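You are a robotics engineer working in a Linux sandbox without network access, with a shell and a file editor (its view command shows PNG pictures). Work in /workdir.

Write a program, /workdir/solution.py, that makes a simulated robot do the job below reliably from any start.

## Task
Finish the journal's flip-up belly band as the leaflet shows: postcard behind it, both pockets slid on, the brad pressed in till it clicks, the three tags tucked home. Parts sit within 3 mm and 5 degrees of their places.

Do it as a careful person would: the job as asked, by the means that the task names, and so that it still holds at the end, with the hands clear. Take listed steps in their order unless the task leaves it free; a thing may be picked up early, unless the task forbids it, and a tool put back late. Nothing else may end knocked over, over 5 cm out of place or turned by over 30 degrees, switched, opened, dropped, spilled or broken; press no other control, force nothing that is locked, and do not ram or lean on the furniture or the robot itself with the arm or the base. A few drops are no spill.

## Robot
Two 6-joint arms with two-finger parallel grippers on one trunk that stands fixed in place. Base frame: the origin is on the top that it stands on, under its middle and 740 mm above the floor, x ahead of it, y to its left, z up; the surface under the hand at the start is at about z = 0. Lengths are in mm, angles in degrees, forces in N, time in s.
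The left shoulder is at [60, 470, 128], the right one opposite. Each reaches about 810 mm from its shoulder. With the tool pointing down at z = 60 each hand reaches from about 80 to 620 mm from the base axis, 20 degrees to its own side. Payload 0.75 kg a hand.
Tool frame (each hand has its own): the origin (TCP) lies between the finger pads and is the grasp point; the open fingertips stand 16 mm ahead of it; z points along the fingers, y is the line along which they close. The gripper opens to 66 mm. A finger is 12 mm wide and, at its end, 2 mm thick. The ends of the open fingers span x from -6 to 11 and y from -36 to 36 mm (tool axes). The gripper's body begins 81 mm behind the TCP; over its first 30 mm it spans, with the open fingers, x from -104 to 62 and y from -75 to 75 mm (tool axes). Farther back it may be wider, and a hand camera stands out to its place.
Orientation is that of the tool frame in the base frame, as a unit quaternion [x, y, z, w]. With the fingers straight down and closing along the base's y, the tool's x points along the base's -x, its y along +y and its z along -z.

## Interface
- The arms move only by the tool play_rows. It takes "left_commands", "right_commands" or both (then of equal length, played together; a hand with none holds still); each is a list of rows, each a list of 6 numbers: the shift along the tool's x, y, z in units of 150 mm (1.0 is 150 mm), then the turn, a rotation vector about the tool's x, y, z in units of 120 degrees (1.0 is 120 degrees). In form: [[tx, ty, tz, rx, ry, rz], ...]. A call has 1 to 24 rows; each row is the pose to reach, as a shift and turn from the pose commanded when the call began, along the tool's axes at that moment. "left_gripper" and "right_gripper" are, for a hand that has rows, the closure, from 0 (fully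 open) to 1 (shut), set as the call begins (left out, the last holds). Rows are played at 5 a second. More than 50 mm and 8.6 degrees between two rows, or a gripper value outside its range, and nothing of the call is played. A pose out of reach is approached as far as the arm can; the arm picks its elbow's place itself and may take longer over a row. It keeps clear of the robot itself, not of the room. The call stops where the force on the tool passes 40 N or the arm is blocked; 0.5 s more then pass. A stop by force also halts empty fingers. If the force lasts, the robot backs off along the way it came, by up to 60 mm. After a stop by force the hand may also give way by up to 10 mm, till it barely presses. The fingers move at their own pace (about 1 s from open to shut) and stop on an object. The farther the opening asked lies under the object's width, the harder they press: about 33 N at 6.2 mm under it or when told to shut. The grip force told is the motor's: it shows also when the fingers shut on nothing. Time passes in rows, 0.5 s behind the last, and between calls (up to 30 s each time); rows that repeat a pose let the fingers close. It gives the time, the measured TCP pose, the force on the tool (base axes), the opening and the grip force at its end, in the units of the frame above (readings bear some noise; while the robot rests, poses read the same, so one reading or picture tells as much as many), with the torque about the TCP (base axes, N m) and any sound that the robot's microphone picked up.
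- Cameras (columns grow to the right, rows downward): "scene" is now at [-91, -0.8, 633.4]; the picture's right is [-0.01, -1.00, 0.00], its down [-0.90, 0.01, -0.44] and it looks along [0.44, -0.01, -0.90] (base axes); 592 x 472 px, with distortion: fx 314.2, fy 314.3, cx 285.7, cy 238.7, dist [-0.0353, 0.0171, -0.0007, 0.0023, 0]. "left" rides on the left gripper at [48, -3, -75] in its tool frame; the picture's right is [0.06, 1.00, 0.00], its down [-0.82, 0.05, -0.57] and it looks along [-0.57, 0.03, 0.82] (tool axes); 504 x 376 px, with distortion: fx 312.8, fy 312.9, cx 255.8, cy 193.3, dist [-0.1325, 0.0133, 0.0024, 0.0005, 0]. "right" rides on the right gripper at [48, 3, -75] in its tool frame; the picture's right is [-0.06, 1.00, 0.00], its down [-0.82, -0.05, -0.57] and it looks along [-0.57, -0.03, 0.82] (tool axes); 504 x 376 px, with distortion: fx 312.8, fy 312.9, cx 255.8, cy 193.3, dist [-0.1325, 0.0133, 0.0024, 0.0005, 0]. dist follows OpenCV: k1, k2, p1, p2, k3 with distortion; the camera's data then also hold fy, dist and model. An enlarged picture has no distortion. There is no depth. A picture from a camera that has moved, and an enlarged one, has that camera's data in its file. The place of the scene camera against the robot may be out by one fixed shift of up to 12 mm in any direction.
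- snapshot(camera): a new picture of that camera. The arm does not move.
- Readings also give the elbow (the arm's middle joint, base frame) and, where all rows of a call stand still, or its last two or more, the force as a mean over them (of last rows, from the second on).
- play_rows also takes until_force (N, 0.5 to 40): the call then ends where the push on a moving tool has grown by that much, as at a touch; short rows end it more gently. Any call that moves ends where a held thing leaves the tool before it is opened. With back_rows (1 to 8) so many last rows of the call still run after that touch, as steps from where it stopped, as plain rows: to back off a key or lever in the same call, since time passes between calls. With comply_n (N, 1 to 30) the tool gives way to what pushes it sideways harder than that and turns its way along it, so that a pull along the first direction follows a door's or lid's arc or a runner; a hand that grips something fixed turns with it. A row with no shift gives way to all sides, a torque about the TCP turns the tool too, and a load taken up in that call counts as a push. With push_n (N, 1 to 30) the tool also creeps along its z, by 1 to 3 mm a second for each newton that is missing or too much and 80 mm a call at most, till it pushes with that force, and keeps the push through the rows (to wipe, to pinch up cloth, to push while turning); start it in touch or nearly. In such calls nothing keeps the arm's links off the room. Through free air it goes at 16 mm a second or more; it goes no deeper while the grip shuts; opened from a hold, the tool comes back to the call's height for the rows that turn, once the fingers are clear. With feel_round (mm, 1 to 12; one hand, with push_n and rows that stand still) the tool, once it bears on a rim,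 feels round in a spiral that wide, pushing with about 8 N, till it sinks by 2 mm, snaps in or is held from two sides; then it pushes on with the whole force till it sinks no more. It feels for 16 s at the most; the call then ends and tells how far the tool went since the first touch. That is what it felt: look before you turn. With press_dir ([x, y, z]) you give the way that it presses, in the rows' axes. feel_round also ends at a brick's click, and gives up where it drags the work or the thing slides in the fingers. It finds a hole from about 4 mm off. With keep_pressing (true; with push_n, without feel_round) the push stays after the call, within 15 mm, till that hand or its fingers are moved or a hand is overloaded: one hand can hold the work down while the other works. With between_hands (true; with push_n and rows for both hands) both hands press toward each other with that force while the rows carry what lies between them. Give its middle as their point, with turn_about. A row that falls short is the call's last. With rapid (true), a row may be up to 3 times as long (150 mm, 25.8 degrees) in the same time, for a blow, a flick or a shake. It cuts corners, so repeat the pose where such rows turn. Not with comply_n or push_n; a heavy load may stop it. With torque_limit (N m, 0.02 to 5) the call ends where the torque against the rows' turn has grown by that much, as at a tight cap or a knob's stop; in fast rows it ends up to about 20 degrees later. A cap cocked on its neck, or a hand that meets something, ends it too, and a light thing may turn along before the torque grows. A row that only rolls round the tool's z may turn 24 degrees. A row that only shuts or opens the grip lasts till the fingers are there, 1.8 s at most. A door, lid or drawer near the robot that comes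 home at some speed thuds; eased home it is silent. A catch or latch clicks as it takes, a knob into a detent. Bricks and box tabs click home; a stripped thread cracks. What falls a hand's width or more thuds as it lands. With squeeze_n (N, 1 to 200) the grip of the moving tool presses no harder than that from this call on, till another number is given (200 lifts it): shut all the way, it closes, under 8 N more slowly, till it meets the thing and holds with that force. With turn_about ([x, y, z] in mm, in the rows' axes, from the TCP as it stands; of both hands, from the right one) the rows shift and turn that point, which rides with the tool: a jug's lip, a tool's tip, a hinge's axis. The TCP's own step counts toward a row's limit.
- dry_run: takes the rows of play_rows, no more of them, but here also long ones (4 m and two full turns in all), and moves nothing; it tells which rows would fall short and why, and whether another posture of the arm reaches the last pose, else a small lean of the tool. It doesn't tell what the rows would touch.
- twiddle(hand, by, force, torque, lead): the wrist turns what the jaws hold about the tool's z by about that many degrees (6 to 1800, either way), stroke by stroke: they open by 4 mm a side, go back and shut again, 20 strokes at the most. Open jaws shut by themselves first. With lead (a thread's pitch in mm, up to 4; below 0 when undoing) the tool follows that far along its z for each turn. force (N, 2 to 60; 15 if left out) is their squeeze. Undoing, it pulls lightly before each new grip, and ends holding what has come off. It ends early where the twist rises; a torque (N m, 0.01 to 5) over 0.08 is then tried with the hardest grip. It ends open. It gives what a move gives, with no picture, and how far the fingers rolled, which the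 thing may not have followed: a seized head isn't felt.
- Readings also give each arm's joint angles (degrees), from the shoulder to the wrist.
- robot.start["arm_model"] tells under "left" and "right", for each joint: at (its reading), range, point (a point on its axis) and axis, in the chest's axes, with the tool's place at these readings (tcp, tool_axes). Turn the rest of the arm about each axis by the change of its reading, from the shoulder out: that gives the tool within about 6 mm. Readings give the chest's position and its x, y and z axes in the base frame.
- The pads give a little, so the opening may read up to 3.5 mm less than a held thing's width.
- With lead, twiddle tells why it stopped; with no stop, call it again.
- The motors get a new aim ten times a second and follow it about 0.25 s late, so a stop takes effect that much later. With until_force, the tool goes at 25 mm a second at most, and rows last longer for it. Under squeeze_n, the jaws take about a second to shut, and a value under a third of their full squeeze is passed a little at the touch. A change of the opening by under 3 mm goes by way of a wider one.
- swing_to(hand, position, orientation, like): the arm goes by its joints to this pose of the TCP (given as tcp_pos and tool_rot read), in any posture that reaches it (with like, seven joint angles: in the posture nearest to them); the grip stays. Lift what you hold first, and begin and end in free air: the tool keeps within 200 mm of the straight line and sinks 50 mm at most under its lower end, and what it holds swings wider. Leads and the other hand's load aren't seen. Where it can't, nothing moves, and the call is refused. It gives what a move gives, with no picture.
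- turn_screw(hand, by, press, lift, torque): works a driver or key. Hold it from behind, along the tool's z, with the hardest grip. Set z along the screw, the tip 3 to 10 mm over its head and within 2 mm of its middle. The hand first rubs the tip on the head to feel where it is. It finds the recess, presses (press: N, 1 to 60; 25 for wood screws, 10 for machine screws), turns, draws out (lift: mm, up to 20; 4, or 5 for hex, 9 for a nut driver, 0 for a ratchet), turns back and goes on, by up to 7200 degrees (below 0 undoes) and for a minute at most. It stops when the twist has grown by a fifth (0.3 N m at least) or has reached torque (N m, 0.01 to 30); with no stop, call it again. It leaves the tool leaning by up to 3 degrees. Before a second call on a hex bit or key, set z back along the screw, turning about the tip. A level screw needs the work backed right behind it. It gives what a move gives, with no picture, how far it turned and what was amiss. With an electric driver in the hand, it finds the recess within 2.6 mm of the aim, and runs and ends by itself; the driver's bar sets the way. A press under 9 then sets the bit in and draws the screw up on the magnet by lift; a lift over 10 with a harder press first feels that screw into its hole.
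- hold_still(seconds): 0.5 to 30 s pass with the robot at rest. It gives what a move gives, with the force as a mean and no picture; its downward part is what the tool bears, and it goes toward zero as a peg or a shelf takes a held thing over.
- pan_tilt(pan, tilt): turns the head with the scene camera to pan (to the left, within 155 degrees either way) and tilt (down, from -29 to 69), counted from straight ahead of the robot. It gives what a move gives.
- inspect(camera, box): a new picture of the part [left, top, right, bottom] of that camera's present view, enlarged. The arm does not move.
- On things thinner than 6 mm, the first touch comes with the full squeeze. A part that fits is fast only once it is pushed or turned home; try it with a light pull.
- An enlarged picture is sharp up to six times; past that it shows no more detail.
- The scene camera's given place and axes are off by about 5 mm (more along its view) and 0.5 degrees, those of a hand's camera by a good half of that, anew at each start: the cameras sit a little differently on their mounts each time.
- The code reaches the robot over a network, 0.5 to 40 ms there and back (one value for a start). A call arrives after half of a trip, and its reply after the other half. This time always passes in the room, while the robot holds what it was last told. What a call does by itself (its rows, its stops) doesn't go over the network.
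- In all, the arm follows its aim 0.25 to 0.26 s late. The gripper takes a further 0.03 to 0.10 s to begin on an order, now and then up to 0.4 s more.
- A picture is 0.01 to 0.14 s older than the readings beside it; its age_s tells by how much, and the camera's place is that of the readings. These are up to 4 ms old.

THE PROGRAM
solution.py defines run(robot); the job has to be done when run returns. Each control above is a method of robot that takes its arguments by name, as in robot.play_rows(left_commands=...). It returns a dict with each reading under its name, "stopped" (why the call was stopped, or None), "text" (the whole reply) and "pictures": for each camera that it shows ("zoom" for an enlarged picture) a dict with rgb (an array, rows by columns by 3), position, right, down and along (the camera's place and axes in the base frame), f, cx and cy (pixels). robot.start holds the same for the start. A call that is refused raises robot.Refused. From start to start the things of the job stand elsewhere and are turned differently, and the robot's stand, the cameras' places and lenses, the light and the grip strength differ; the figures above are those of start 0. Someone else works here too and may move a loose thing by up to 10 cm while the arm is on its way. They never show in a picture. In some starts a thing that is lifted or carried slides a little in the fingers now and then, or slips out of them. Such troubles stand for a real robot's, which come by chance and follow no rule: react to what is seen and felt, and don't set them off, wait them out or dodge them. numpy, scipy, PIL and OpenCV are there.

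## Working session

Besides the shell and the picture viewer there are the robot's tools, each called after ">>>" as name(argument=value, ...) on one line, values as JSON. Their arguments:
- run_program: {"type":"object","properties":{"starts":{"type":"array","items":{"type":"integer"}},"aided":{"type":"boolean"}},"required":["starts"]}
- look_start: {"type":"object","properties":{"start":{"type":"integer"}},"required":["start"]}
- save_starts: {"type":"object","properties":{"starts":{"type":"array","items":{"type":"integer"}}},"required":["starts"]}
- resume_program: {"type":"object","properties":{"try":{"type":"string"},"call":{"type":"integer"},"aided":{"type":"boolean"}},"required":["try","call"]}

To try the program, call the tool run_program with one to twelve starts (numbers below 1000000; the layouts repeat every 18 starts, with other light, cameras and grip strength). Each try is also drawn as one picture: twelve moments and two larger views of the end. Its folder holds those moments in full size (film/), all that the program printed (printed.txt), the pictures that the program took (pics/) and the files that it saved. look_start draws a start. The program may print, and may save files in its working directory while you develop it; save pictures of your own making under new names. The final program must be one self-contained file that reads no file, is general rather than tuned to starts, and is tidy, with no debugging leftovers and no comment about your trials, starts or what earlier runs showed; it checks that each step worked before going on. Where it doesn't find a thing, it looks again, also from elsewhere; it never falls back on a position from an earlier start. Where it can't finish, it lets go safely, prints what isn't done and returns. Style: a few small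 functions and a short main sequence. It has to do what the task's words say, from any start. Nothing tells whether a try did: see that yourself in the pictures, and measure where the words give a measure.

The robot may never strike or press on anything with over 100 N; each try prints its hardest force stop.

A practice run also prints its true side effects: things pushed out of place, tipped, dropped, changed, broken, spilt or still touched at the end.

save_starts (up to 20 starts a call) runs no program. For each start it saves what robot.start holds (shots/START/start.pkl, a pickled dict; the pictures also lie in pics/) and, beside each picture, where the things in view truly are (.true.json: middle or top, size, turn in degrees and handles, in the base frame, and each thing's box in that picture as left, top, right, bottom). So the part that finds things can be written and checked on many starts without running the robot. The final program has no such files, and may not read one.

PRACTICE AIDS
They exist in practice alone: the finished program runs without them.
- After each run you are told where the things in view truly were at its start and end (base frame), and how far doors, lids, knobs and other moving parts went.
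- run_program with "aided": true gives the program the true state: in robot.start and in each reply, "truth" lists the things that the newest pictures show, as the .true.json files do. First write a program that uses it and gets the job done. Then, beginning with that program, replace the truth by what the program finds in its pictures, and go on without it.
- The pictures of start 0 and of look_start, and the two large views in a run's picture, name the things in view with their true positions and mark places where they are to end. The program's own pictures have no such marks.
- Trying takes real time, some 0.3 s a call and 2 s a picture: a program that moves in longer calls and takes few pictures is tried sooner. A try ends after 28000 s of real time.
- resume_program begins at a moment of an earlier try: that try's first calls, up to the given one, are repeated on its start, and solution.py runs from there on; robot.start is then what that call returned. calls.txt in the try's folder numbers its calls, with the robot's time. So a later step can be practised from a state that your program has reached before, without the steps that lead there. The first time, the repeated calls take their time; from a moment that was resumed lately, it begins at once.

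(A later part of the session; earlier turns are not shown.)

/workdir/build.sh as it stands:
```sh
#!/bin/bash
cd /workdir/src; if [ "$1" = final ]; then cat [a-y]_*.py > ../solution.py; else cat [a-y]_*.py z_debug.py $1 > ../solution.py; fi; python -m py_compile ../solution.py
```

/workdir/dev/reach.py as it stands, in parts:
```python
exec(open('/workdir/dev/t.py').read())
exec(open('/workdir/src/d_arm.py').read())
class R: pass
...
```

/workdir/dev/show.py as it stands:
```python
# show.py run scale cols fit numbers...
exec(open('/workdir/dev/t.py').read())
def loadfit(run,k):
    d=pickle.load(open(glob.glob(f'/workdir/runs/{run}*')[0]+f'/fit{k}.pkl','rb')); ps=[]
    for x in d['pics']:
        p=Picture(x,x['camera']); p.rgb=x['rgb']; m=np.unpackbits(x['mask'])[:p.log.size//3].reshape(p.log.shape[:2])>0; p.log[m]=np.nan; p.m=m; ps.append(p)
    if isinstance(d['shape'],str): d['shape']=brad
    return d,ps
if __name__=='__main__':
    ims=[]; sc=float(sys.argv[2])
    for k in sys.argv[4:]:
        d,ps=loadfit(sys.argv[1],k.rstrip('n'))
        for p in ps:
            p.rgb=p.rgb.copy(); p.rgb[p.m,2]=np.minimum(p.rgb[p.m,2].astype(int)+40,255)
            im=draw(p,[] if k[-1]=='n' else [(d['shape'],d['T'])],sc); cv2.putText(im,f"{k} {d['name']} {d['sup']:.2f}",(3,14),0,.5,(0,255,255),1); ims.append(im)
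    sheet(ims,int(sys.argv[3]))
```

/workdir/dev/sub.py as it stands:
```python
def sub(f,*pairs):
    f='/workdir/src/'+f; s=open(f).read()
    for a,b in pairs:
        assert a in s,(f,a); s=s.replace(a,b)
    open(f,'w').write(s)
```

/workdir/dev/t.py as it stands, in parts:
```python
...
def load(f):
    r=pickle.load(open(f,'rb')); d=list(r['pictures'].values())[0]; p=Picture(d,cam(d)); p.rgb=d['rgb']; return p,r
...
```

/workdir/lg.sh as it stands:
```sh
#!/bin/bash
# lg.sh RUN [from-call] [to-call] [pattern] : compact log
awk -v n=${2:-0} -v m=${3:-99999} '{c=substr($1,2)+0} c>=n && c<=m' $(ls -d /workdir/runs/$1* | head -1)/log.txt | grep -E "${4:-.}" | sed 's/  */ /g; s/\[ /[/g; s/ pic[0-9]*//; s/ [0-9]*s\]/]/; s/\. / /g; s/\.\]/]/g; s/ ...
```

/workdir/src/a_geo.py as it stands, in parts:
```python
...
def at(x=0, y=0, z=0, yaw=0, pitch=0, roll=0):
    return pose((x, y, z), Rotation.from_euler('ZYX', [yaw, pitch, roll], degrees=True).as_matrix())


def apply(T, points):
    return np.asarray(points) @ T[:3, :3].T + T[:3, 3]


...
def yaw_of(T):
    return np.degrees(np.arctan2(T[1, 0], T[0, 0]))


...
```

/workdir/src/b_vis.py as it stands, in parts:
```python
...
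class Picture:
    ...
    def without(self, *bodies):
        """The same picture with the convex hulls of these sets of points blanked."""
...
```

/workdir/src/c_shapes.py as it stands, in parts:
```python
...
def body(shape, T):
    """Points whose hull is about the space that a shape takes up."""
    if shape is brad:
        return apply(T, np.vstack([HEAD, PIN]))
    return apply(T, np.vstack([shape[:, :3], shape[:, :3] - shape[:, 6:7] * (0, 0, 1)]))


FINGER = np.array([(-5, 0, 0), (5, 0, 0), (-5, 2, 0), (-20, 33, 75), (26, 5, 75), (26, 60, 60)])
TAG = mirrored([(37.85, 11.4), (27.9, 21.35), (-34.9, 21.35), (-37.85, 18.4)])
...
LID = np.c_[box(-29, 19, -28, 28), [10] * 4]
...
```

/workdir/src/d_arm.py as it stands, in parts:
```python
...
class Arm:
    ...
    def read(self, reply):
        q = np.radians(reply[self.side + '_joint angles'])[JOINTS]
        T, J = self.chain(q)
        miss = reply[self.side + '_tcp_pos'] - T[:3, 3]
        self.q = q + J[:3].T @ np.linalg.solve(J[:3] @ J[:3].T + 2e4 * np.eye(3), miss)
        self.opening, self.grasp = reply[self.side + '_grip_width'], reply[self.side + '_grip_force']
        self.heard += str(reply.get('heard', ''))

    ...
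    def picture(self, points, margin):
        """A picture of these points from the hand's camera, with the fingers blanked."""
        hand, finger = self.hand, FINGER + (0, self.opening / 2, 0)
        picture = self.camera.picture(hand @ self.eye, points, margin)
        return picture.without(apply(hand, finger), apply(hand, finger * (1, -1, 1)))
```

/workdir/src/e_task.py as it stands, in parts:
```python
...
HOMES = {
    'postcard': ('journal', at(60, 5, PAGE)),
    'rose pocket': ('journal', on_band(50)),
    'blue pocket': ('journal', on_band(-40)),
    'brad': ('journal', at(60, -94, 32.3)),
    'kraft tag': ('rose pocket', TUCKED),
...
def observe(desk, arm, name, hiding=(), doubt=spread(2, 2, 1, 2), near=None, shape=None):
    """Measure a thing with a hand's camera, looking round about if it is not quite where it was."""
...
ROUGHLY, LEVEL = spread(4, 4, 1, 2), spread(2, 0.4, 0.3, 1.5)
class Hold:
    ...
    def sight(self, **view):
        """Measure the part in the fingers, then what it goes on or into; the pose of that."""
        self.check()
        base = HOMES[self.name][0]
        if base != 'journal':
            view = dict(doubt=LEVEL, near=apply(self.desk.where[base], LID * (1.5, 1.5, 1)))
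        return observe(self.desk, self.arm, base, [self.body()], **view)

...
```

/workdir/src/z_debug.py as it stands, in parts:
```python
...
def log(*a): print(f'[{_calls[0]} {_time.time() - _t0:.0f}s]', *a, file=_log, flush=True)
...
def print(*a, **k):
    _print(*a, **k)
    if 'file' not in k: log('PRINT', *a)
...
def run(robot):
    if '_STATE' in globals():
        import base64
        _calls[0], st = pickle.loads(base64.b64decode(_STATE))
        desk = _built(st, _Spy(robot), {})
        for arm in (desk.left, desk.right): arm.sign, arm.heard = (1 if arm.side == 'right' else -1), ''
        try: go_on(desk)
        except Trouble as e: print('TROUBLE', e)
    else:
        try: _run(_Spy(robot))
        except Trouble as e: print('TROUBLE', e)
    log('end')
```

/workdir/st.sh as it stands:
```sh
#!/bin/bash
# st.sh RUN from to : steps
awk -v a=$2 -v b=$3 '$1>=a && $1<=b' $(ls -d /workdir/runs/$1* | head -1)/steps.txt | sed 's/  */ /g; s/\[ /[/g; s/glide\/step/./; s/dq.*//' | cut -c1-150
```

View /workdir/pics/a.png

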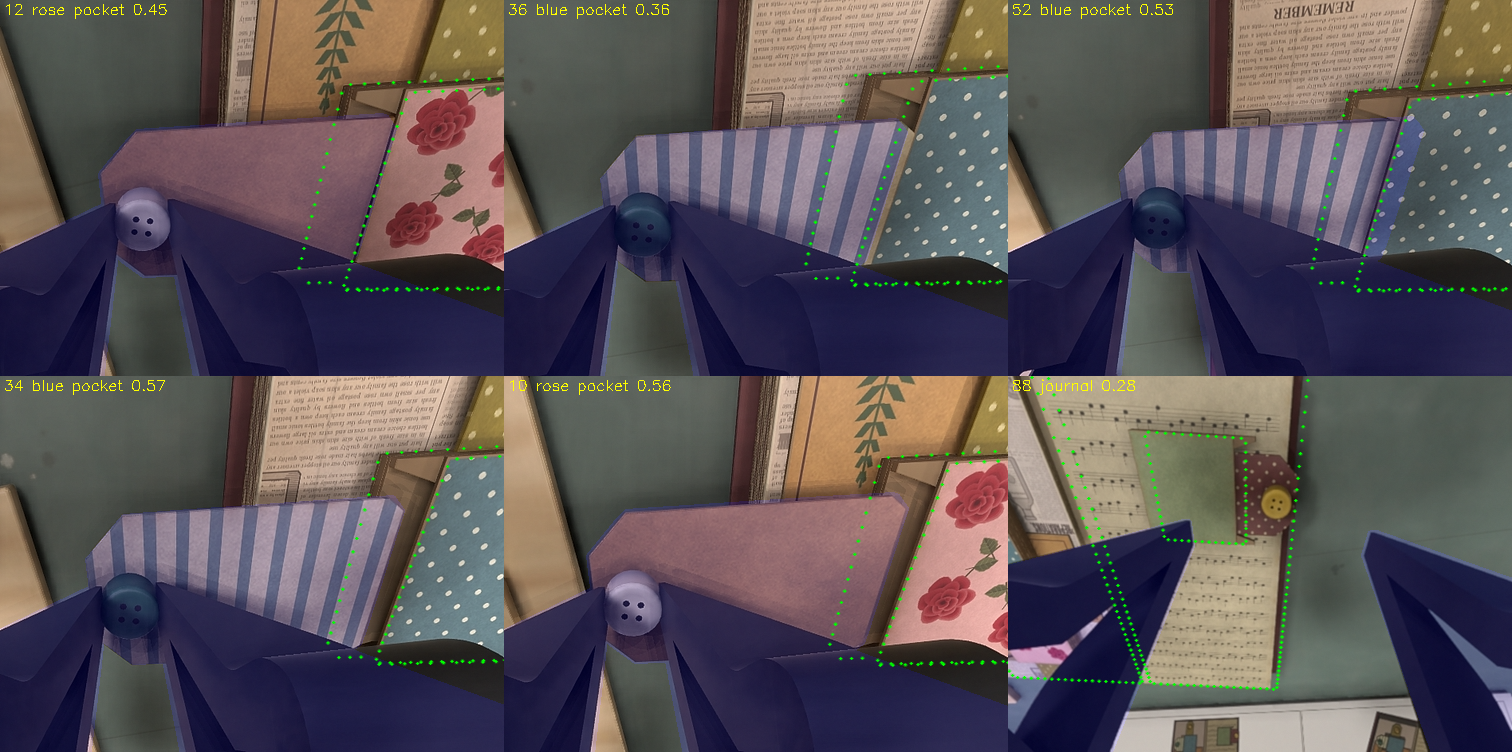

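```bash
cd /workdir; cat dev/t.py | head -40; ls runs/034_start0 | grep -v fit | head -20; ls runs/034_start0/pics | wc -l;  ls runs/034_start0/pics | head -8; ls runs/034_start0/film | head -20; ./lg.sh 034 0 999 'fit' | awk '{print $1,$2,$3,$4,$5,$6,$7}' | head -40
```

```text
import pickle,glob,sys,time
for f in ('a_geo','b_vis','c_shapes'): exec(open(f'/workdir/src/{f}.py').read())
np.set_printoptions(precision=2,suppress=True,linewidth=200)
TN={'postcard':'fern postcard','rose pocket':'rose pocket','blue pocket':'blue pocket','kraft tag':'kraft button tag','striped tag':'striped button tag','dotted tag':'dotted button tag','brad':'brass brad','journal':'open journal'}
def cam(d): return pose(d['position'],Rotation.from_matrix(np.array([d['right'],d['down'],d['along']]).T).as_matrix())
def load(f):
    r=pickle.load(open(f,'rb')); d=list(r['pictures'].values())[0]; p=Picture(d,cam(d)); p.rgb=d['rgb']; return p,r
def true_pose(r,n):
    t=[t for t in r['truth'] if t['name']==TN[n]]
    if t: t=t[0]; return at(*t['centre'][:2],t['foot_top_z'][0],t.get('yaw',0))
def draw(p,items,sc=1):
    im=cv2.resize(p.rgb[:,:,::-1],None,fx=sc,fy=sc,interpolation=cv2.INTER_CUBIC)
    for shape,T in items:
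        shape=shape(apply(inv(T),p.camera[:3,3])) if callable(shape) else shape
        a,b=silhouette(shape,T,p.camera[:3,3]); u=np.clip((p.pixels((a+b)/2)+.5)*sc-.5,-999,9999)
        for x in u: cv2.circle(im,tuple(np.round(x*16).astype(int).tolist()),16,(0,255,0),-1,cv2.LINE_AA,4)
    return im
def sheet(ims,cols,n='a'):
    H=max(i.shape[0] for i in ims);W=max(i.shape[1] for i in ims)
    ims=[np.pad(i,((0,H-i.shape[0]),(0,W-i.shape[1]),(0,0))) for i in ims]; ims+=[ims[0]*0]*(-len(ims)%cols)
    cv2.imwrite(f'/workdir/pics/{n}.png',np.vstack([np.hstack(ims[i:i+cols]) for i in range(0,len(ims),cols)]))
def desc(T): return np.r_[T[:3,3],Rotation.from_matrix(T[:3,:3]).as_euler('ZYX',degrees=True)]
def tool(r,s): return pose(r[s+'_tcp_pos'],Rotation.from_quat(r[s+'_tool_rot']).as_matrix())
def mounts():
    o={}
    for side in('left','right'):
        Cs=[inv(tool(st,side))@cam(st['pictures'][side]) for st in (pickle.load(open(f'/workdir/shots/{s}/start.pkl','rb')) for s in range(18))]
        o[side]=pose(np.mean([C[:3,3] for C in Cs],0),Rotation.from_matrix([C[:3,:3] for C in Cs]).mean().as_matrix()); o[side+'_sd']=np.std([twist(o[side],C) for C in Cs],0)
    return o
calls.txt
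film
film.png
log.txt
pics
printed.txt
solution.py
state_dotted.pkl
state_kraft.pkl
state_striped.pkl
steps.txt
198
321_zoom.json
321_zoom.png
322_zoom.json
322_zoom.png
323_zoom.json
323_zoom.png
324_zoom.json
324_zoom.png
00_319s.png
01_337s.png
02_355s.png
03_398s.png
04_421s.png
05_444s.png
06_468s.png
07_493s.png
08_524s.png
09_582s.png
10_613s.png
11_636s.png
[283] fit0 survey journal sup 0.94 at
[285] fit1 survey kraft tag sup 0.83
[287] fit2 observe journal sup 0.91 at
[288] fit3 observe rose pocket sup 0.74
[291] fit4 observe kraft tag sup 0.89
[293] fit5 observe kraft tag sup 0.86
[307] fit6 check kraft tag sup 0.92
[311] fit7 check kraft tag sup 0.81
[312] fit8 observe rose pocket sup 0.56
[317] fit9 check kraft tag sup 0.82
[318] fit10 observe rose pocket sup 0.56
[332] fit11 check kraft tag sup 0.76
[333] fit12 observe rose pocket sup 0.45
[334] fit13 observe rose pocket sup 0.32
[335] fit14 check kraft tag sup 0.77
[336] fit15 observe rose pocket sup 0.41
[337] fit16 observe rose pocket sup 0.30
[339] fit17 check kraft tag sup 0.90
[340] fit18 observe rose pocket sup 0.60
[346] fit19 check kraft tag sup 0.83
[347] fit20 observe rose pocket sup 0.69
[358] fit21 observe journal sup 0.91 at
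[359] fit22 observe rose pocket sup 0.66
[360] fit23 observe kraft tag sup 0.84
[363] fit24 survey journal sup 0.94 at
[365] fit25 survey striped tag sup 0.85
[367] fit26 observe journal sup 0.90 at
[368] fit27 observe blue pocket sup 0.80
[371] fit28 observe striped tag sup 0.86
[373] fit29 observe striped tag sup 0.82
[387] fit30 check striped tag sup 0.82
[391] fit31 check striped tag sup 0.73
[392] fit32 observe blue pocket sup 0.76
[397] fit33 check striped tag sup 0.72
[398] fit34 observe blue pocket sup 0.57
[410] fit35 check striped tag sup 0.71
[411] fit36 observe blue pocket sup 0.36
[412] fit37 observe blue pocket sup 0.14
[413] fit38 check striped tag sup 0.68
[417] fit39 check striped tag sup 0.79
```

```bash
cd /workdir; python dev/show.py 034 1 3 13n 37n 2n 4n 6n 78n
```

```text
(no output)
```

View /workdir/pics/a.png

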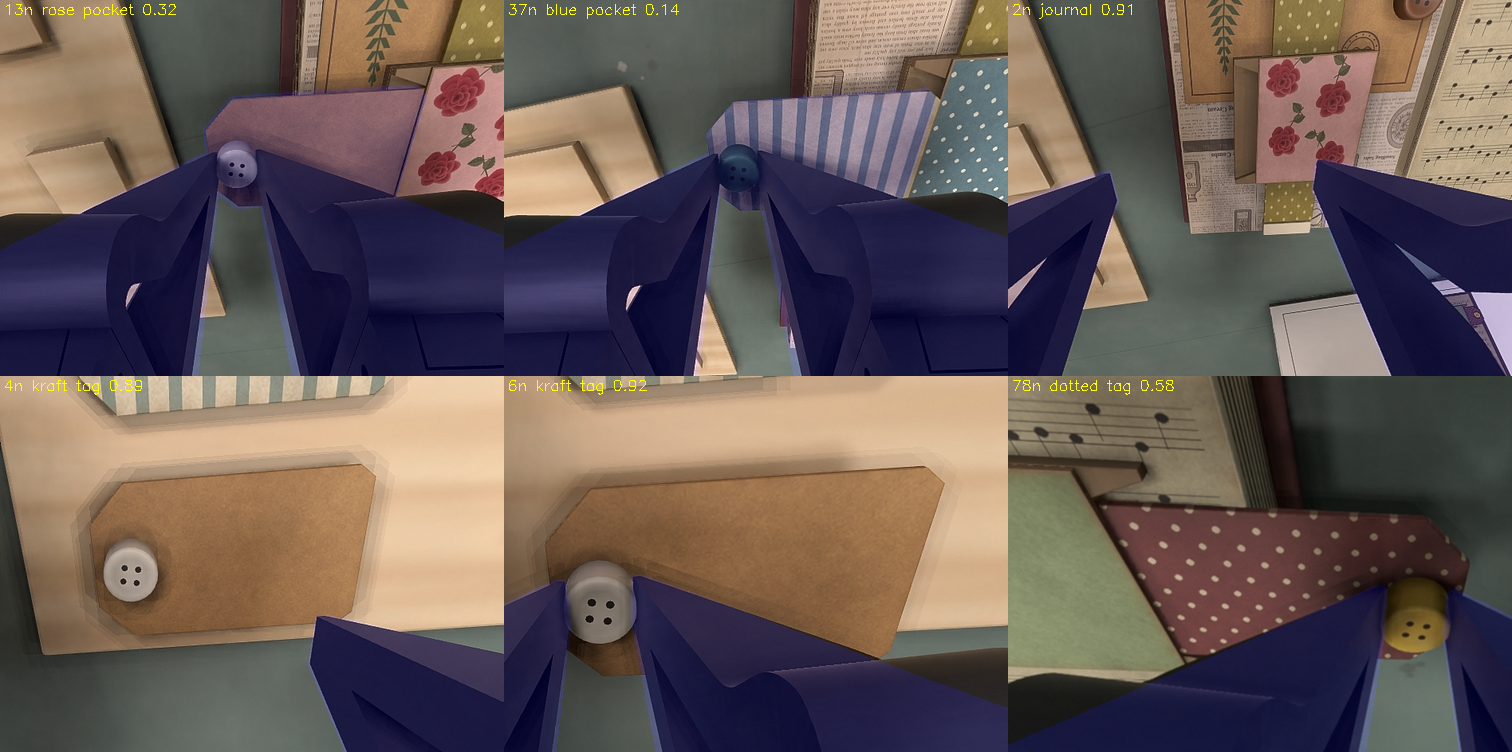

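```bash
cd /workdir; cat > dev/m2.py <<'E'
__name__='x'
exec(open('/workdir/dev/show.py').read())
import base64
c,st=pickle.load(open('/workdir/runs/034_start0/state_kraft.pkl','rb'))
eye={s:st[3][s][3]['eye'] for s in('left','right')}
print(eye['right'])
for k,s,px in((13,'right',[(308,208),(360,200),(460,191),(504,194),(0,214),(125,214)]),(6,'right',[(240,297),(400,281),(504,272)]),(78,'left',[(0,297),(150,307),(260,325)])):
    d,ps=loadfit('034',k); p=ps[0]
    for u in px:
        r=eye[s][:3,:3]@np.r_[(np.array(u)-p.centre)/p.f,1]
        print(k,u,[ (eye[s][:3,3]+r*(z-eye[s][2,3])/r[2]).round(1) for z in(45,60)])
E
python dev/m2.py
```

```text
[[  0.06   0.82   0.57 -44.63]
 [  1.    -0.05  -0.03   1.46]
 [ -0.     0.58  -0.82  94.22]
 [  0.     0.     0.     1.  ]]
13 (308, 208) [array([-10.5,  15.1,  45. ]), array([-20.9,  10.9,  60. ])]
13 (360, 200) [array([-11.9,  25.6,  45. ]), array([-21.8,  18.2,  60. ])]
13 (460, 191) [array([-12.9,  45.2,  45. ]), array([-22.5,  31.9,  60. ])]
13 (504, 194) [array([-11.6,  54.3,  45. ]), array([-21.7,  38.2,  60. ])]
13 (0, 214) [array([-12.8, -50.1,  45. ]), array([-22.5, -34.4,  60. ])]
13 (125, 214) [array([-11.2, -23.6,  45. ]), array([-21.4, -15.9,  60. ])]
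6 (240, 297) [array([-11.3,  17.2,  45. ]), array([-21.4,  12.4,  60. ])]
6 (400, 281) [array([-12.4,  35.4,  45. ]), array([-22.2,  25. ,  60. ])]
6 (504, 272) [array([-12.9,  46.9,  45. ]), array([-22.6,  33. ,  60. ])]
78 (0, 297) [array([-11.3, -51.2,  45. ]), array([-22.6, -35.7,  60. ])]
78 (150, 307) [array([-10.9, -33.3,  45. ]), array([-22.3, -23.8,  60. ])]
78 (260, 325) [array([ -8.9, -20.1,  45. ]), array([-21. , -14.9,  60. ])]
```

```bash
cd /workdir; cat dev/sub.py; python - <<'E'
import json
for t in json.load(open('/workdir/shots/0/pics/000_scene.true.json')) if True else []:
    print(t)
E
ls shots/0 shots/0/pics; head -c 600 runs/034_start0/calls.txt; cat runs/034_start0/printed.txt
```

```text
def sub(f,*pairs):
    f='/workdir/src/'+f; s=open(f).read()
    for a,b in pairs:
        assert a in s,(f,a); s=s.replace(a,b)
    open(f,'w').write(s)
time_s
things
shots/0:
pics
start.pkl

shots/0/pics:
000_left.json
000_left.png
000_left.true.json
000_right.json
000_right.png
000_right.true.json
000_scene.json
000_scene.png
000_scene.true.json
1 2.0 s play_rows
2 6.0 s play_rows
3 7.7 s play_rows
4 10.1 s play_rows
5 11.2 s pan_tilt
6 11.2 s snapshot
7 11.3 s inspect
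8 11.7 s inspect
9 15.2 s play_rows
10 16.2 s play_rows
11 17.1 s play_rows
12 17.1 s inspect
13 17.1 s inspect
14 17.2 s inspect
15 20.0 s play_rows
16 21.0 s play_rows
17 21.0 s inspect
18 26.0 s play_rows
19 26.9 s play_rows
20 26.9 s inspect
21 30.7 s play_rows
22 35.9 s play_rows
23 36.9 s play_rows
24 36.9 s inspect
25 36.9 s inspect
26 37.0 s inspect
27 40.1 s play_rows
28 41.1 s play_rows
29 41.1 s inspect
30 45.9 s play_rows
31 46.9 s play_rows
32 47.0 s inspecthe blue pocket is not where it was: looking again
```

```bash
cd /workdir; python - <<'E'
import json
for t in json.load(open('/workdir/shots/0/pics/000_scene.true.json'))['things']:
    print({k:v for k,v in t.items() if k!='box'})
E
./lg.sh 034 500 999 true | tail -8
```

```text
{'name': 'open journal', 'centre': [281.0, 88.0, 14.0], 'size': [244.0, 236.0, 28.0], 'yaw': -102.0, 'tilt': 0, 'foot_top_z': [0.0, 28.0]}
{'name': 'fern postcard', 'centre': [219.0, -160.0, 20.0], 'size': [104.0, 70.0, 11.0], 'yaw': -95.0, 'tilt': 0, 'foot_top_z': [15.0, 26.0]}
{'name': 'rose pocket', 'centre': [383.0, -143.0, 20.0], 'size': [58.0, 56.0, 10.0], 'yaw': -95.0, 'tilt': 0, 'foot_top_z': [15.0, 25.0]}
{'name': 'blue pocket', 'centre': [303.0, -136.0, 20.0], 'size': [58.0, 56.0, 10.0], 'yaw': -95.0, 'tilt': 0, 'foot_top_z': [15.0, 25.0]}
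{'name': 'kraft button tag', 'centre': [388.0, -249.0, 20.0], 'size': [76.0, 43.0, 11.0], 'yaw': -95.0, 'tilt': 0, 'foot_top_z': [15.0, 26.0]}
{'name': 'striped button tag', 'centre': [330.0, -244.0, 20.0], 'size': [76.0, 43.0, 11.0], 'yaw': -95.0, 'tilt': 0, 'foot_top_z': [15.0, 26.0]}
{'name': 'dotted button tag', 'centre': [273.0, -239.0, 20.0], 'size': [76.0, 43.0, 11.0], 'yaw': -95.0, 'tilt': 0, 'foot_top_z': [15.0, 26.0]}
{'name': 'brass brad', 'centre': [200.0, -258.0, 20.0], 'size': [16.0, 16.0, 21.0], 'yaw': -95.0, 'tilt': 0, 'foot_top_z': [10.0, 31.0]}
{'name': 'belly band', 'centre': [382.0, 5.0, 132.0], 'moves': 'turns', 'axis': [0.21, 0.98, 0.0], 'pivot': [370.0, 8.0, 28.0], 'now': 97.0, 'shut_open': [0.0, 150.0]}
{'name': 'belly band leaflet', 'centre': [571.0, 194.0, 133.0], 'size': [420.0, 193.0, 265.0], 'yaw': -93.0, 'tilt': 0, 'foot_top_z': [0.0, 265.0]}
{'name': 'ephemera board', 'centre': [298.0, -196.0, 10.0], 'size': [210.0, 250.0, 20.0], 'yaw': -95.0, 'tilt': 0, 'foot_top_z': [0.0, 20.0]}
[619] true fern postcard [276.0, 26.0, 27.0] -102.0 0 [22.0, 33.0]
[619] true rose pocket [318.0, 16.0, 29.0] -102.0 0 [24.0, 34.0]
[619] true blue pocket [231.0, 36.0, 29.0] -102.0 0 [24.0, 34.0]
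[619] true kraft [315.0, 2.0, 35.0] -102.0 0 [30.0, 40.0]
[619] true striped [228.0, 23.0, 35.0] -101.0 0 [30.0, 40.0]
[619] true dotted [244.0, 180.0, 27.0] -102.0 0 [22.0, 33.0]
[619] true brass brad [180.0, 46.0, 29.0] -96.0 0 [18.0, 39.0]
[619] true belly band [271.0, 26.0, 28.0] -0.0
```

```bash
cd /workdir; python - <<'E'
exec(open('dev/sub.py').read())
sub('c_shapes.py',("FINGER = np.array([(-5, 0, 0), (5, 0, 0), (-5, 2, 0), (-20, 33, 75), (26, 5, 75), (26, 60, 60)])",
"""FINGER = np.array([[(-5, 0, 0), (5, 0, 0), (-5, 2, 0), (-20, 33, 75), (26, 5, 75), (26, 60, 60)],
                   [(-22, 3, 60), (-23.5, 20, 60), (-23.5, 60, 60), (-20, 33, 75), (26, 5, 75), (26, 60, 60)]])"""))
sub('d_arm.py',("""        return picture.without(apply(hand, finger), apply(hand, finger * (1, -1, 1)))""",
"""        return picture.without(*apply(hand, finger), *apply(hand, finger * (1, -1, 1)))"""))
sub('e_task.py',("""        base = HOMES[self.name][0]
        if base != 'journal':
            view = dict(doubt=LEVEL, near=apply(self.desk.where[base], LID * (1.5, 1.5, 1)))
        return observe(self.desk, self.arm, base, [self.body()], **view)""",
"""        base, hiding = HOMES[self.name][0], self.body()
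        if base != 'journal':
            P = self.desk.where[base]
            view = dict(doubt=LEVEL, near=apply(P, LID * (1.5, 1.5, 1)))
            hiding = apply(P, np.maximum(apply(inv(P), hiding), (22, -np.inf, -np.inf)))
        return observe(self.desk, self.arm, base, [hiding], **view)"""))
sub('z_debug.py',("""    log('end')""","""    log('end'); verdict(robot)
GOALS = {'fern postcard': (60, 5, 27, 0), 'rose pocket': (60, 50, 29, 0), 'blue pocket': (60, -40, 29, 0), 'brass brad': (60, -94, 29, None),
         'kraft button tag': (74, 50, 35, 0), 'striped button tag': (74, -40, 35, 0), 'dotted button tag': (-85.3, -60, 27, 180)}
def verdict(robot):
    if 'truth' not in robot.start: return
    t = {x['name']: x for x in robot.snapshot(camera='scene')['truth']}
    J = at(*t['open journal']['centre'][:2], 0, t['open journal']['yaw']); out = []
    for n, g in GOALS.items():
        if n not in t: out.append(n.split()[0] + ' unseen'); continue
        e = apply(inv(J), t[n]['centre']) - g[:3]; y = 0 if g[3] is None else (t[n]['yaw'] - yaw_of(J) - g[3] + 180) % 360 - 180
        out.append(f"{n.split()[0]} {e[0]:.1f},{e[1]:.1f},{e[2]:.0f},{y:.0f}" + (' BAD' if norm(e) > 2.9 or abs(y) > 4 else ''))
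    print('END', '; '.join(out), f'calls {_calls[0]}')"""))
E
./build.sh
```

```text
(no output)
```

>>> run_program(starts=[2,3,7,8], aided=true)

```text
start 2: the program ran to its end; ended at 271 s after 162 calls; force stops 0; side effects: none; picture: runs/035_start2/film.png
truly, at the start (base frame, mm): open journal middle [214.0, 77.0, 14.0], turned -106.0 degrees; fern postcard middle [168.0, -175.0, 20.0], turned -90.0 degrees; rose pocket middle [330.0, -145.0, 20.0], turned -90.0 degrees; blue pocket middle [250.0, -145.0, 20.0], turned -90.0 degrees; kraft button tag middle [344.0, -250.0, 20.0], turned -90.0 degrees; striped button tag middle [286.0, -250.0, 20.0], turned -90.0 degrees; dotted button tag middle [228.0, -250.0, 20.0], turned -90.0 degrees; brass brad middle [157.0, -275.0, 20.0], turned -90.0 degrees; belly band middle [309.0, -14.0, 132.0], turned to 97.0 degrees (shut 0.0, open 150.0); ephemera board middle [250.0, -205.0, 10.0], turned -90.0 degrees; belly band leaflet middle [522.0, 237.0, 133.0], turned -88.0 degrees
truly, at the end (base frame, mm): open journal middle [255.0, 60.0, 14.0], turned -106.0 degrees; fern postcard middle [168.0, -175.0, 20.0], turned -90.0 degrees; rose pocket middle [330.0, -145.0, 20.0], turned -90.0 degrees; blue pocket middle [250.0, -145.0, 20.0], turned -90.0 degrees; kraft button tag middle [344.0, -250.0, 20.0], turned -90.0 degrees; striped button tag middle [286.0, -250.0, 20.0], turned -90.0 degrees; dotted button tag middle [228.0, -250.0, 20.0], turned -90.0 degrees; brass brad middle [157.0, -275.0, 20.0], turned -90.0 degrees; pink toddler t-shirt middle [288.0, 556.0, 23.0]; ephemera board middle [250.0, -205.0, 10.0], turned -90.0 degrees; belly band leaflet middle [522.0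, 237.0, 133.0], turned -88.0 degrees; belly band middle [356.0, -30.0, 131.0], turned to 99.8 degrees (shut 0.0, open 150.0)
truly, parts that move: belly band turns from 0 (shut) to 150 (open) degrees: 97 at the start, 97 to 99.8 on the way, 99.8 at the end
the journal is out of reach: looking again
the journal is out of reach: looking again
the journal is out of reach: looking again
the journal is out of reach
Not done: postcard, band, rose pocket, blue pocket, brad, kraft tag, striped tag, dotted tag
END fern 189.9,-23.9,-7,16 BAD; rose 116.4,78.6,-9,16 BAD; blue 138.4,91.7,-9,16 BAD; brass 289.0,92.1,-9,0 BAD; kraft 199.5,121.0,-15,16 BAD; striped 215.4,155.2,-15,16 BAD; dotted 390.7,119.5,-7,-164 BAD calls 161

start 3: the program ran to its end; ended at 228 s after 212 calls; force stops 0; side effects: none; picture: runs/035_start3/film.png
truly, at the start (base frame, mm): open journal middle [274.0, 80.0, 14.0], turned -85.0 degrees; fern postcard middle [219.0, -150.0, 20.0], turned -90.0 degrees; rose pocket middle [381.0, -120.0, 20.0], turned -90.0 degrees; blue pocket middle [301.0, -120.0, 20.0], turned -90.0 degrees; kraft button tag middle [395.0, -225.0, 20.0], turned -90.0 degrees; striped button tag middle [337.0, -225.0, 20.0], turned -90.0 degrees; dotted button tag middle [279.0, -225.0, 20.0], turned -90.0 degrees; brass brad middle [232.0, -266.0, 19.0], turned -118.0 degrees; belly band middle [395.0, 30.0, 132.0], turned to 97.0 degrees (shut 0.0, open 150.0); belly band leaflet middle [554.0, 190.0, 133.0], turned -90.0 degrees; ephemera board middle [301.0, -180.0, 10.0], turned -90.0 degrees
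truly, at the end (base frame, mm): open journal middle [274.0, 80.0, 14.0], turned -85.0 degrees; fern postcard middle [239.0, -92.0, 24.0], turned -89.0 degrees; rose pocket middle [381.0, -120.0, 20.0], turned -90.0 degrees; blue pocket middle [302.0, -120.0, 20.0], turned -89.0 degrees; kraft button tag middle [395.0, -225.0, 20.0], turned -90.0 degrees; striped button tag middle [337.0, -225.0, 20.0], turned -90.0 degrees; dotted button tag middle [279.0, -225.0, 20.0], turned -90.0 degrees; brass brad middle [232.0, -266.0, 19.0], turned -118.0 degrees; pink toddler t-shirt middle [338.0, 556.0, 23.0]; ephemera board middle [301.0, -180.0, 10.0], turned -90.0 degrees; belly band middle [395.0, 30.0, 132.0], turned to 97.0 degrees (shut 0.0, open 150.0); folded toddler t-shirt middle [69.0, 760.0, 36.0], turned -89.0 degrees
truly, parts that move: belly band turns from 0 (shut) to 150 (open) degrees: 97 at the start, 97 to 97 on the way, 97 at the end
the right arm was stopped: stopped in row 9 (right hand): the held thing left the tool; the commanded pose is now the measured one: looking again
the postcard is not in the fingers as it should be: looking again
the postcard is not in the fingers as it should be: looking again
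the postcard is not in the fingers as it should be
Not done: postcard, band, rose pocket, blue pocket, brad, kraft tag, striped tag, dotted tag
END fern 108.3,-54.9,-3,-4 BAD; rose 148.6,39.2,-9,-5 BAD; blue 141.7,50.5,-9,-4 BAD; brass 281.0,22.0,-10,0 BAD; kraft 240.4,44.0,-15,-5 BAD; striped 235.3,76.2,-15,-5 BAD; dotted 389.6,38.4,-7,175 BAD calls 211

start 7: the program ran to its end; ended at 284 s after 170 calls; force stops 0; side effects: none; picture: runs/035_start7/film.png
truly, at the start (base frame, mm): open journal middle [223.0, 71.0, 14.0], turned -95.0 degrees; fern postcard middle [168.0, -175.0, 20.0], turned -90.0 degrees; rose pocket middle [330.0, -145.0, 20.0], turned -90.0 degrees; blue pocket middle [250.0, -145.0, 20.0], turned -90.0 degrees; kraft button tag middle [344.0, -250.0, 20.0], turned -90.0 degrees; striped button tag middle [286.0, -250.0, 20.0], turned -90.0 degrees; dotted button tag middle [228.0, -250.0, 20.0], turned -90.0 degrees; brass brad middle [142.0, -238.0, 19.0], turned 175.0 degrees; belly band middle [335.0, 1.0, 132.0], turned to 97.0 degrees (shut 0.0, open 150.0); ephemera board middle [250.0, -205.0, 10.0], turned -90.0 degrees; belly band leaflet middle [504.0, 215.0, 133.0], turned -90.0 degrees
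truly, at the end (base frame, mm): open journal middle [248.0, 68.0, 14.0], turned -95.0 degrees; fern postcard middle [168.0, -175.0, 20.0], turned -90.0 degrees; rose pocket middle [330.0, -145.0, 20.0], turned -90.0 degrees; blue pocket middle [250.0, -145.0, 20.0], turned -90.0 degrees; kraft button tag middle [344.0, -250.0, 20.0], turned -90.0 degrees; striped button tag middle [286.0, -250.0, 20.0], turned -90.0 degrees; dotted button tag middle [228.0, -250.0, 20.0], turned -90.0 degrees; brass brad middle [142.0, -238.0, 19.0], turned 175.0 degrees; pink toddler t-shirt middle [288.0, 556.0, 23.0]; ephemera board middle [250.0, -205.0, 10.0], turned -90.0 degrees; belly band leaflet middle [504.0, 215.0, 133.0], turned -90.0 degrees; belly band middle [361.0, -3.0, 131.0], turned to 98.3 degrees (shut 0.0, open 150.0)
truly, parts that move: belly band turns from 0 (shut) to 150 (open) degrees: 97 at the start, 97 to 98.3 on the way, 98.3 at the end
the journal is out of reach: looking again
the journal is out of reach: looking again
the journal is out of reach: looking again
the journal is out of reach
Not done: postcard, band, rose pocket, blue pocket, brad, kraft tag, striped tag, dotted tag
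END fern 189.0,-63.5,-7,5 BAD; rose 145.0,50.3,-9,5 BAD; blue 152.0,60.6,-9,5 BAD; brass 254.1,15.1,-10,0 BAD; kraft 234.4,73.4,-15,5 BAD; striped 239.5,105.6,-15,5 BAD; dotted 403.8,67.8,-7,-175 BAD calls 169

start 8: the program crashed; ended at 87 s after 75 calls; force stops 0; side effects: band card is still touched; picture: runs/035_start8/film.png
truly, at the start (base frame, mm): open journal middle [247.0, 94.0, 14.0], turned -61.0 degrees; fern postcard middle [181.0, -182.0, 20.0], turned -88.0 degrees; rose pocket middle [341.0, -146.0, 20.0], turned -88.0 degrees; blue pocket middle [261.0, -149.0, 20.0], turned -88.0 degrees; kraft button tag middle [359.0, -251.0, 20.0], turned -88.0 degrees; striped button tag middle [301.0, -253.0, 20.0], turned -88.0 degrees; dotted button tag middle [243.0, -255.0, 20.0], turned -88.0 degrees; brass brad middle [173.0, -282.0, 20.0], turned -88.0 degrees; belly band middle [378.0, 98.0, 132.0], turned to 97.0 degrees (shut 0.0, open 150.0); ephemera board middle [264.0, -209.0, 10.0], turned -88.0 degrees; belly band leaflet middle [525.0, 260.0, 133.0], turned -90.0 degrees
truly, at the end (base frame, mm): open journal middle [247.0, 94.0, 14.0], turned -61.0 degrees; fern postcard middle [279.0, 42.0, 31.0], turned -61.0 degrees; rose pocket middle [341.0, -146.0, 20.0], turned -88.0 degrees; blue pocket middle [261.0, -149.0, 20.0], turned -88.0 degrees; kraft button tag middle [359.0, -251.0, 20.0], turned -88.0 degrees; striped button tag middle [301.0, -253.0, 20.0], turned -88.0 degrees; dotted button tag middle [243.0, -255.0, 20.0], turned -88.0 degrees; brass brad middle [173.0, -282.0, 20.0], turned -88.0 degrees; belly band middle [378.0, 98.0, 132.0], turned to 97.0 degrees (shut 0.0, open 150.0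); ephemera board middle [264.0, -209.0, 10.0], turned -88.0 degrees; pink toddler t-shirt middle [288.0, 555.0, 23.0]; belly band leaflet middle [525.0, 260.0, 133.0], turned -90.0 degrees
truly, parts that move: belly band turns from 0 (shut) to 150 (open) degrees: 97 at the start, 97 to 97 on the way, 97 at the end
Traceback (most recent call last):
  File "solution.py", line 1178, in run
    try: _run(_Spy(robot))
         ~~~~^^^^^^^^^^^^^
  File "solution.py", line 1072, in run
    attempt(desk, finish, to_do[0])
    ~~~~~~~^^^^^^^^^^^^^^^^^^^^^^^^
  File "solution.py", line 1155, in attempt
    _attempt(desk, step, *a); checkpoint(desk, a[0].split()[0] if a and isinstance(a[0], str) else a[0].side if a else step.__name__)
    ~~~~~~~~^^^^^^^^^^^^^^^^
  File "solution.py", line 1045, in attempt
    step(desk, *arguments)
    ~~~~^^^^^^^^^^^^^^^^^^
  File "solution.py", line 1062, in finish
    place_part(desk, name)
    ~~~~~~~~~~^^^^^^^^^^^^
  File "solution.py", line 945, in place_part
    slide_home(hold)
    ~~~~~~~~~~^^^^^^
  File "solution.py", line 887, in slide_home
    B = hold.sight()
  File "solution.py", line 1158, in _si
    J = _sight(self, *a, **k); log('  rel', self.name, desc(inv(J @ HOMES[self.name][1]) @ self.pose).round(1), _sys._getframe(1).f_code.co_name); return J
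  File "solution.py", line 731, in sight
    self.check()
    ~~~~~~~~~~^^
  File "solution.py", line 720, in check
    picture = self.arm.picture(self.body(), 8).without(*self.desk.covers(self.name))
                                                        ~~~~~~~~~~~~~~~~^^^^^^^^^^^
  File "solution.py", line 529, in covers
    return lids + [body(BAND, self.where['journal'])] * (name == 'postcard' and self.folded)
                  ~~~~~~~~~~~~~~~~~~~~~~~~~~~~~~~~~~~~^~~~~~~~~~~~~~~~~~~~~~~~~~~~~~~~~~~~~~
TypeError: can't multiply sequence by non-int of type 'numpy.bool'
```

```bash
cd /workdir; ./lg.sh 035_start2 40 110 'fit|true|PRINT|NOTE' | cut -c1-110 | head -24; ./st.sh 035_start2 52 72
```

```text
[42] true open journal [250.0, 64.0, 14.0] -106.0 0 [0.0, 28.0]
[42] true belly band [349.0, -27.0, 131.0] 99.2
[43] fit18 survey journal sup 0.92 at [244.2 63.1 -0.1 -106.6 0 0 ] d [-5.3 -4.1 -0.1 0 -0 0 ]
[50] true open journal [251.0, 63.0, 14.0] -106.0 0 [0.0, 28.0]
[50] true belly band [351.0, -28.0, 131.0] 99.4
[51] fit19 survey journal sup 0.93 at [245.8 61.7 0 -106.4 0.1 -0 ] d [-6.6 -1.3 0 0 -0 0.1]
[58] true open journal [252.0, 63.0, 14.0] -106.0 0 [0.0, 28.0]
[58] true belly band [353.0, -29.0, 131.0] 99.6
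[59] fit20 survey journal sup 0.93 at [246.8 61 -0.1 -106.3 0 0 ] d [-7.1 -0.7 -0.1 0 -0 0.1]
[65] PRINT the journal is out of reach: looking again
[66] true open journal [253.0, 62.0, 14.0] -106.0 0 [0.0, 28.0]
[67] fit21 survey journal sup 0.92 at [247.5 60.3 -0.1 -106.2 0 0 ] d [0.7 -0.7 -0.1 0 -0 0.1]
[74] true belly band [354.0, -29.0, 131.0] 99.7
[75] fit22 survey journal sup 0.93 at [247.7 60.3 -0.1 -106.2 0 0 ] d [0.1 -0.1 -0.1 0 -0 0 ]
[83] fit23 survey journal sup 0.94 at [247.8 60.2 -0 -106.2 0 0 ] d [0.1 -0.1 -0 0 -0 -0 ]
[90] true belly band [354.0, -30.0, 131.0] 99.7
[91] fit24 survey journal sup 0.93 at [247.8 60 0 -106.2 -0 -0 ] d [-0 -0.1 0 -0 0 0 ]
[97] PRINT the journal is out of reach: looking again
[98] true open journal [254.0, 61.0, 14.0] -106.0 0 [0.0, 28.0]
[99] fit25 survey journal sup 0.93 at [248.2 59.7 -0 -106.1 0 0 ] d [0.5 -0.3 -0 0 -0 0 ]
[107] fit26 survey journal sup 0.92 at [248.3 59.6 -0.1 -106.1 0 0 ] d [0 -0 -0.1 0 -0 -0 ]
52 l hop/move at [113.3 101.2 101.4 -16.3 -0.5 0.3] w 66.0 g 0 F [0. 3.9 -0.4]
53 l hop/move at [115.3 100.9 16. -16.1 -0.4 -0.1] w 66.0 g 0 F [0.4 -1.3 1.1]
54 l make_room/move at [130.8 94.2 16.3 -16.3 -0.4 -0.1] w 66.0 g 0 F [-4.4 7.3 4.7]
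55 l make_room/move at [122.9 96. 17.6 -16.2 -0.7 -0.3] w 66.0 g 0 F [0.7 -3.8 -1.3]
56 l park/move at [122.5 97.7 76.3 -16.2 -1. -0.2] w 66.0 g 0 F [-0.9 -0.2 -2.4]
57 l park/move at [189.9 401.2 247.7 -30. -0.2 -1. ] w 66.0 g 0 F [0. -0.5 -2.5]
60 l hop/move at [115.2 99.7 101.7 -16.5 -0.2 0.1] w 66.0 g 0 F [-0.9 4.3 -0.4]
61 l hop/move at [116.5 98.6 17.9 -16.1 -0.6 -0.2] w 66.0 g 0 F [-0.4 -1.1 0.9]
62 l make_room/move at [131.9 94.4 16.7 -16.2 -0. 0.1] w 66.0 g 0 F [-4. 8.3 5.1]
63 l make_room/move at [124.2 95.8 18. -16. -0.3 -0.1] w 66.0 g 0 F [0.4 -4.7 -1.6]
64 l park/move at [124.1 97.6 76.7 -16. -0.3 -0. ] w 66.0 g 0 F [-0.3 1.4 -3.2]
65 l park/move at [190.5 401.9 247.3 -29.9 -0. -0.8] w 66.0 g 0 F [-0.6 -1.4 -2.5]
68 l hop/move at [117.9 99.2 102.2 -16. -0.5 -0. ] w 66.0 g 0 F [-1.3 4.8 -1. ]
69 l hop/move at [116.9 98. 16.3 -16. -0.6 -0.1] w 66.0 g 0 F [0.2 -0.6 2. ]
70 l make_room/move at [131.8 94.2 16. -16.2 -0. 0.1] w 66.0 g 0 F [-4.5 7.1 2.8]
71 l make_room/move at [124.5 95.5 17.4 -16.2 -0.4 -0.2] w 66.0 g 0 F [1.7 -4.5 -0.8]
72 l park/move at [125.8 95.6 75.9 -16.1 -0.7 -0.2] w 66.0 g 0 F [-0.6 0.2 -2.6]
```

```bash
cd /workdir; ./lg.sh 035_start3 45 250 'fit|true|PRINT|NOTE' | head -60
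```

```text
[46] fit22 observe postcard sup 0.95 at [218.8 -145.3 13.2 -90 0.8 0.1] d [-1.4 0.9 -1.9 0.8 -0.3 -0.1]
[48] fit23 observe postcard sup 0.95 at [218.5 -145.8 13.1 -90.1 1.1 0.2] d [-0.3 -0.4 -0.1 0.3 -0.1 -0.1]
[63] true fern postcard [218.0, -151.0, 41.0] -90.0 0 [36.0, 47.0]
[63] fit24 check postcard sup 0.99 at [217.7 -147.1 34.8 -90.3 1 0.6] d [-0.3 -1 0.5 -0.5 -0.2 -0.5]
[65] PRINT the right arm was stopped: stopped in row 9 (right hand): the held thing left the tool; the commanded pose is now the m
[66] true fern postcard [239.0, -92.0, 24.0] -89.0 4 [15.0, 33.0]
[66] true blue pocket [302.0, -120.0, 20.0] -89.0 0 [15.0, 25.0]
[66] fit25 check postcard sup 0.06 at [267 -21 40.5 -85.2 -1.2 -0.3] d [-0.4 -1.4 -0.6 -0.4 -0.2 0.9]
[66] fit26 check postcard sup 0.08 at [266.5 -22.8 42.1 -83.8 -1.6 0.8] d [-0.9 -3.2 1 -0.7 -1.4 2.4]
[72] fit27 survey journal sup 0.89 at [273.4 82.9 -0 -84.8 0 -0 ] d [0 0 -0 0 0 -0]
[74] fit28 survey postcard sup 0.64 at [241.5 -89.1 14.9 -90.7 0.6 0.6] d [-0.3 -1.9 -0.1 0.6 -0.6 1.3]
[75] fit29 band_is_down sup 0.03 at [274.2 82.9 0 -84.7 0 -0 ] d [0.8 -0.1 0 -0 -0 0.1]
[78] fit30 observe postcard sup 0.82 at [238.5 -88.3 20 -89.5 2.4 1.3] d [-2.9 0.8 5.1 1.8 -0.7 1.2]
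[80] fit31 observe postcard sup 0.88 at [238.2 -88.2 19.4 -89.6 2.9 1 ] d [-0.3 0.1 -0.6 0.6 0.2 -0 ]
[113] fit32 check postcard sup 0.05 at [237.3 -87.9 51.4 -89.7 5.1 1.2] d [-1.4 -0.4 -0.3 -0.1 0.7 -0.1]
[113] fit33 check postcard sup 0.05 at [242.8 -89.4 51.9 -84.9 1.2 8.9] d [4.1 -1.9 0.3 -3.7 -7.2 4.2]
[113] PRINT the postcard is not in the fingers as it should be: looking again
[114] fit34 check postcard sup 0.03 at [238.4 -87.5 51.3 -89.9 5.1 1.7] d [-0.3 -0 -0.3 -0.1 0.2 -0.4]
[114] fit35 check postcard sup 0.15 at [243 -86.7 45.1 -88.8 0.8 12.6] d [4.3 0.8 -6.5 -4.2 -10.8 0.2]
[120] fit36 survey journal sup 0.88 at [273.4 82.9 0 -84.8 -0 -0 ] d [-0 -0 0 -0 -0 0]
[122] fit37 survey postcard sup 0.61 at [241.5 -89.1 14.8 -90.8 0.6 0.5] d [-0.3 -1.9 -0.2 0.6 -0.5 1.2]
[123] fit38 band_is_down sup 0.03 at [274 83.1 0 -84.7 -0 0 ] d [0.7 0.2 0 -0 -0 0.1]
[126] fit39 observe postcard sup 0.79 at [238.2 -88.4 20.4 -89.7 2 1.2] d [-3.3 0.7 5.6 1.4 -0.7 1.1]
[128] fit40 observe postcard sup 0.82 at [238.1 -88.2 19.7 -89.4 2.7 0.8] d [-0.1 0.3 -0.7 0.6 0.3 0.3]
[160] fit41 check postcard sup 0.04 at [238.9 -86.6 50.5 -89.3 5 1.3] d [-0.2 -0.1 -0.1 0.1 0.4 -0.2]
[160] fit42 check postcard sup 0.16 at [244.2 -85.7 45.6 -89.7 2.2 7.5] d [5.1 0.8 -5 -2.6 -5.8 -1 ]
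[160] PRINT the postcard is not in the fingers as it should be: looking again
[161] fit43 check postcard sup 0.03 at [238.8 -86.6 50.5 -89.2 5.1 1.5] d [-0.4 -0.1 -0.1 0.2 0.3 -0.1]
[161] fit44 check postcard sup 0.19 at [243.2 -85.6 43.9 -88.5 -0.5 10.6] d [4.1 0.9 -6.7 -5.2 -8.9 0.2]
[167] fit45 survey journal sup 0.89 at [273.4 82.9 -0 -84.8 0 0 ] d [0 0 -0 0 -0 -0]
[169] fit46 survey postcard sup 0.62 at [241.5 -89.1 14.7 -90.8 0.6 0.5] d [-0.3 -1.9 -0.3 0.6 -0.5 1.2]
[170] fit47 band_is_down sup 0.04 at [274.2 83.1 -0 -84.7 0 0 ] d [0.8 0.1 0 -0 -0 0.1]
[173] fit48 observe postcard sup 0.88 at [238.6 -88.5 20 -89.4 2.2 1.1] d [-2.9 0.6 5.3 1.6 -0.6 1.3]
[175] fit49 observe postcard sup 0.85 at [237.6 -88.3 18.5 -89.2 2.9 0.8] d [-1 0.3 -1.6 0.7 0.4 0.2]
[206] fit50 check postcard sup 0.02 at [239.6 -87.5 53.4 -89.3 5.5 2 ] d [0 -0.3 -0.1 0.1 -0.2 0.4]
[206] fit51 check postcard sup 0.19 at [242 -85.1 45.8 -88.8 1.3 16.3] d [2.4 2.1 -7.7 -3.9 -14.6 0.1]
[206] PRINT the postcard is not in the fingers as it should be
[207] fit52 check postcard sup 0.04 at [240.3 -87.1 53.3 -89.4 5 2.6] d [0.8 0.1 -0.2 -0.4 -0.8 0.3]
[207] fit53 check postcard sup 0.16 at [244.4 -86.9 49.3 -89.3 0.2 10.4] d [4.9 0.3 -4.2 -5.1 -8.6 -0 ]
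[211] PRINT Not done: postcard, band, rose pocket, blue pocket, brad, kraft tag, striped tag, dotted tag
[211] PRINT END fern 108.3,-54.9,-3,-4 BAD; rose 148.6,39.2,-9,-5 BAD; blue 141.7,50.5,-9,-4 BAD; brass 281.0,22.0,-10,0 BAD; kraf
```

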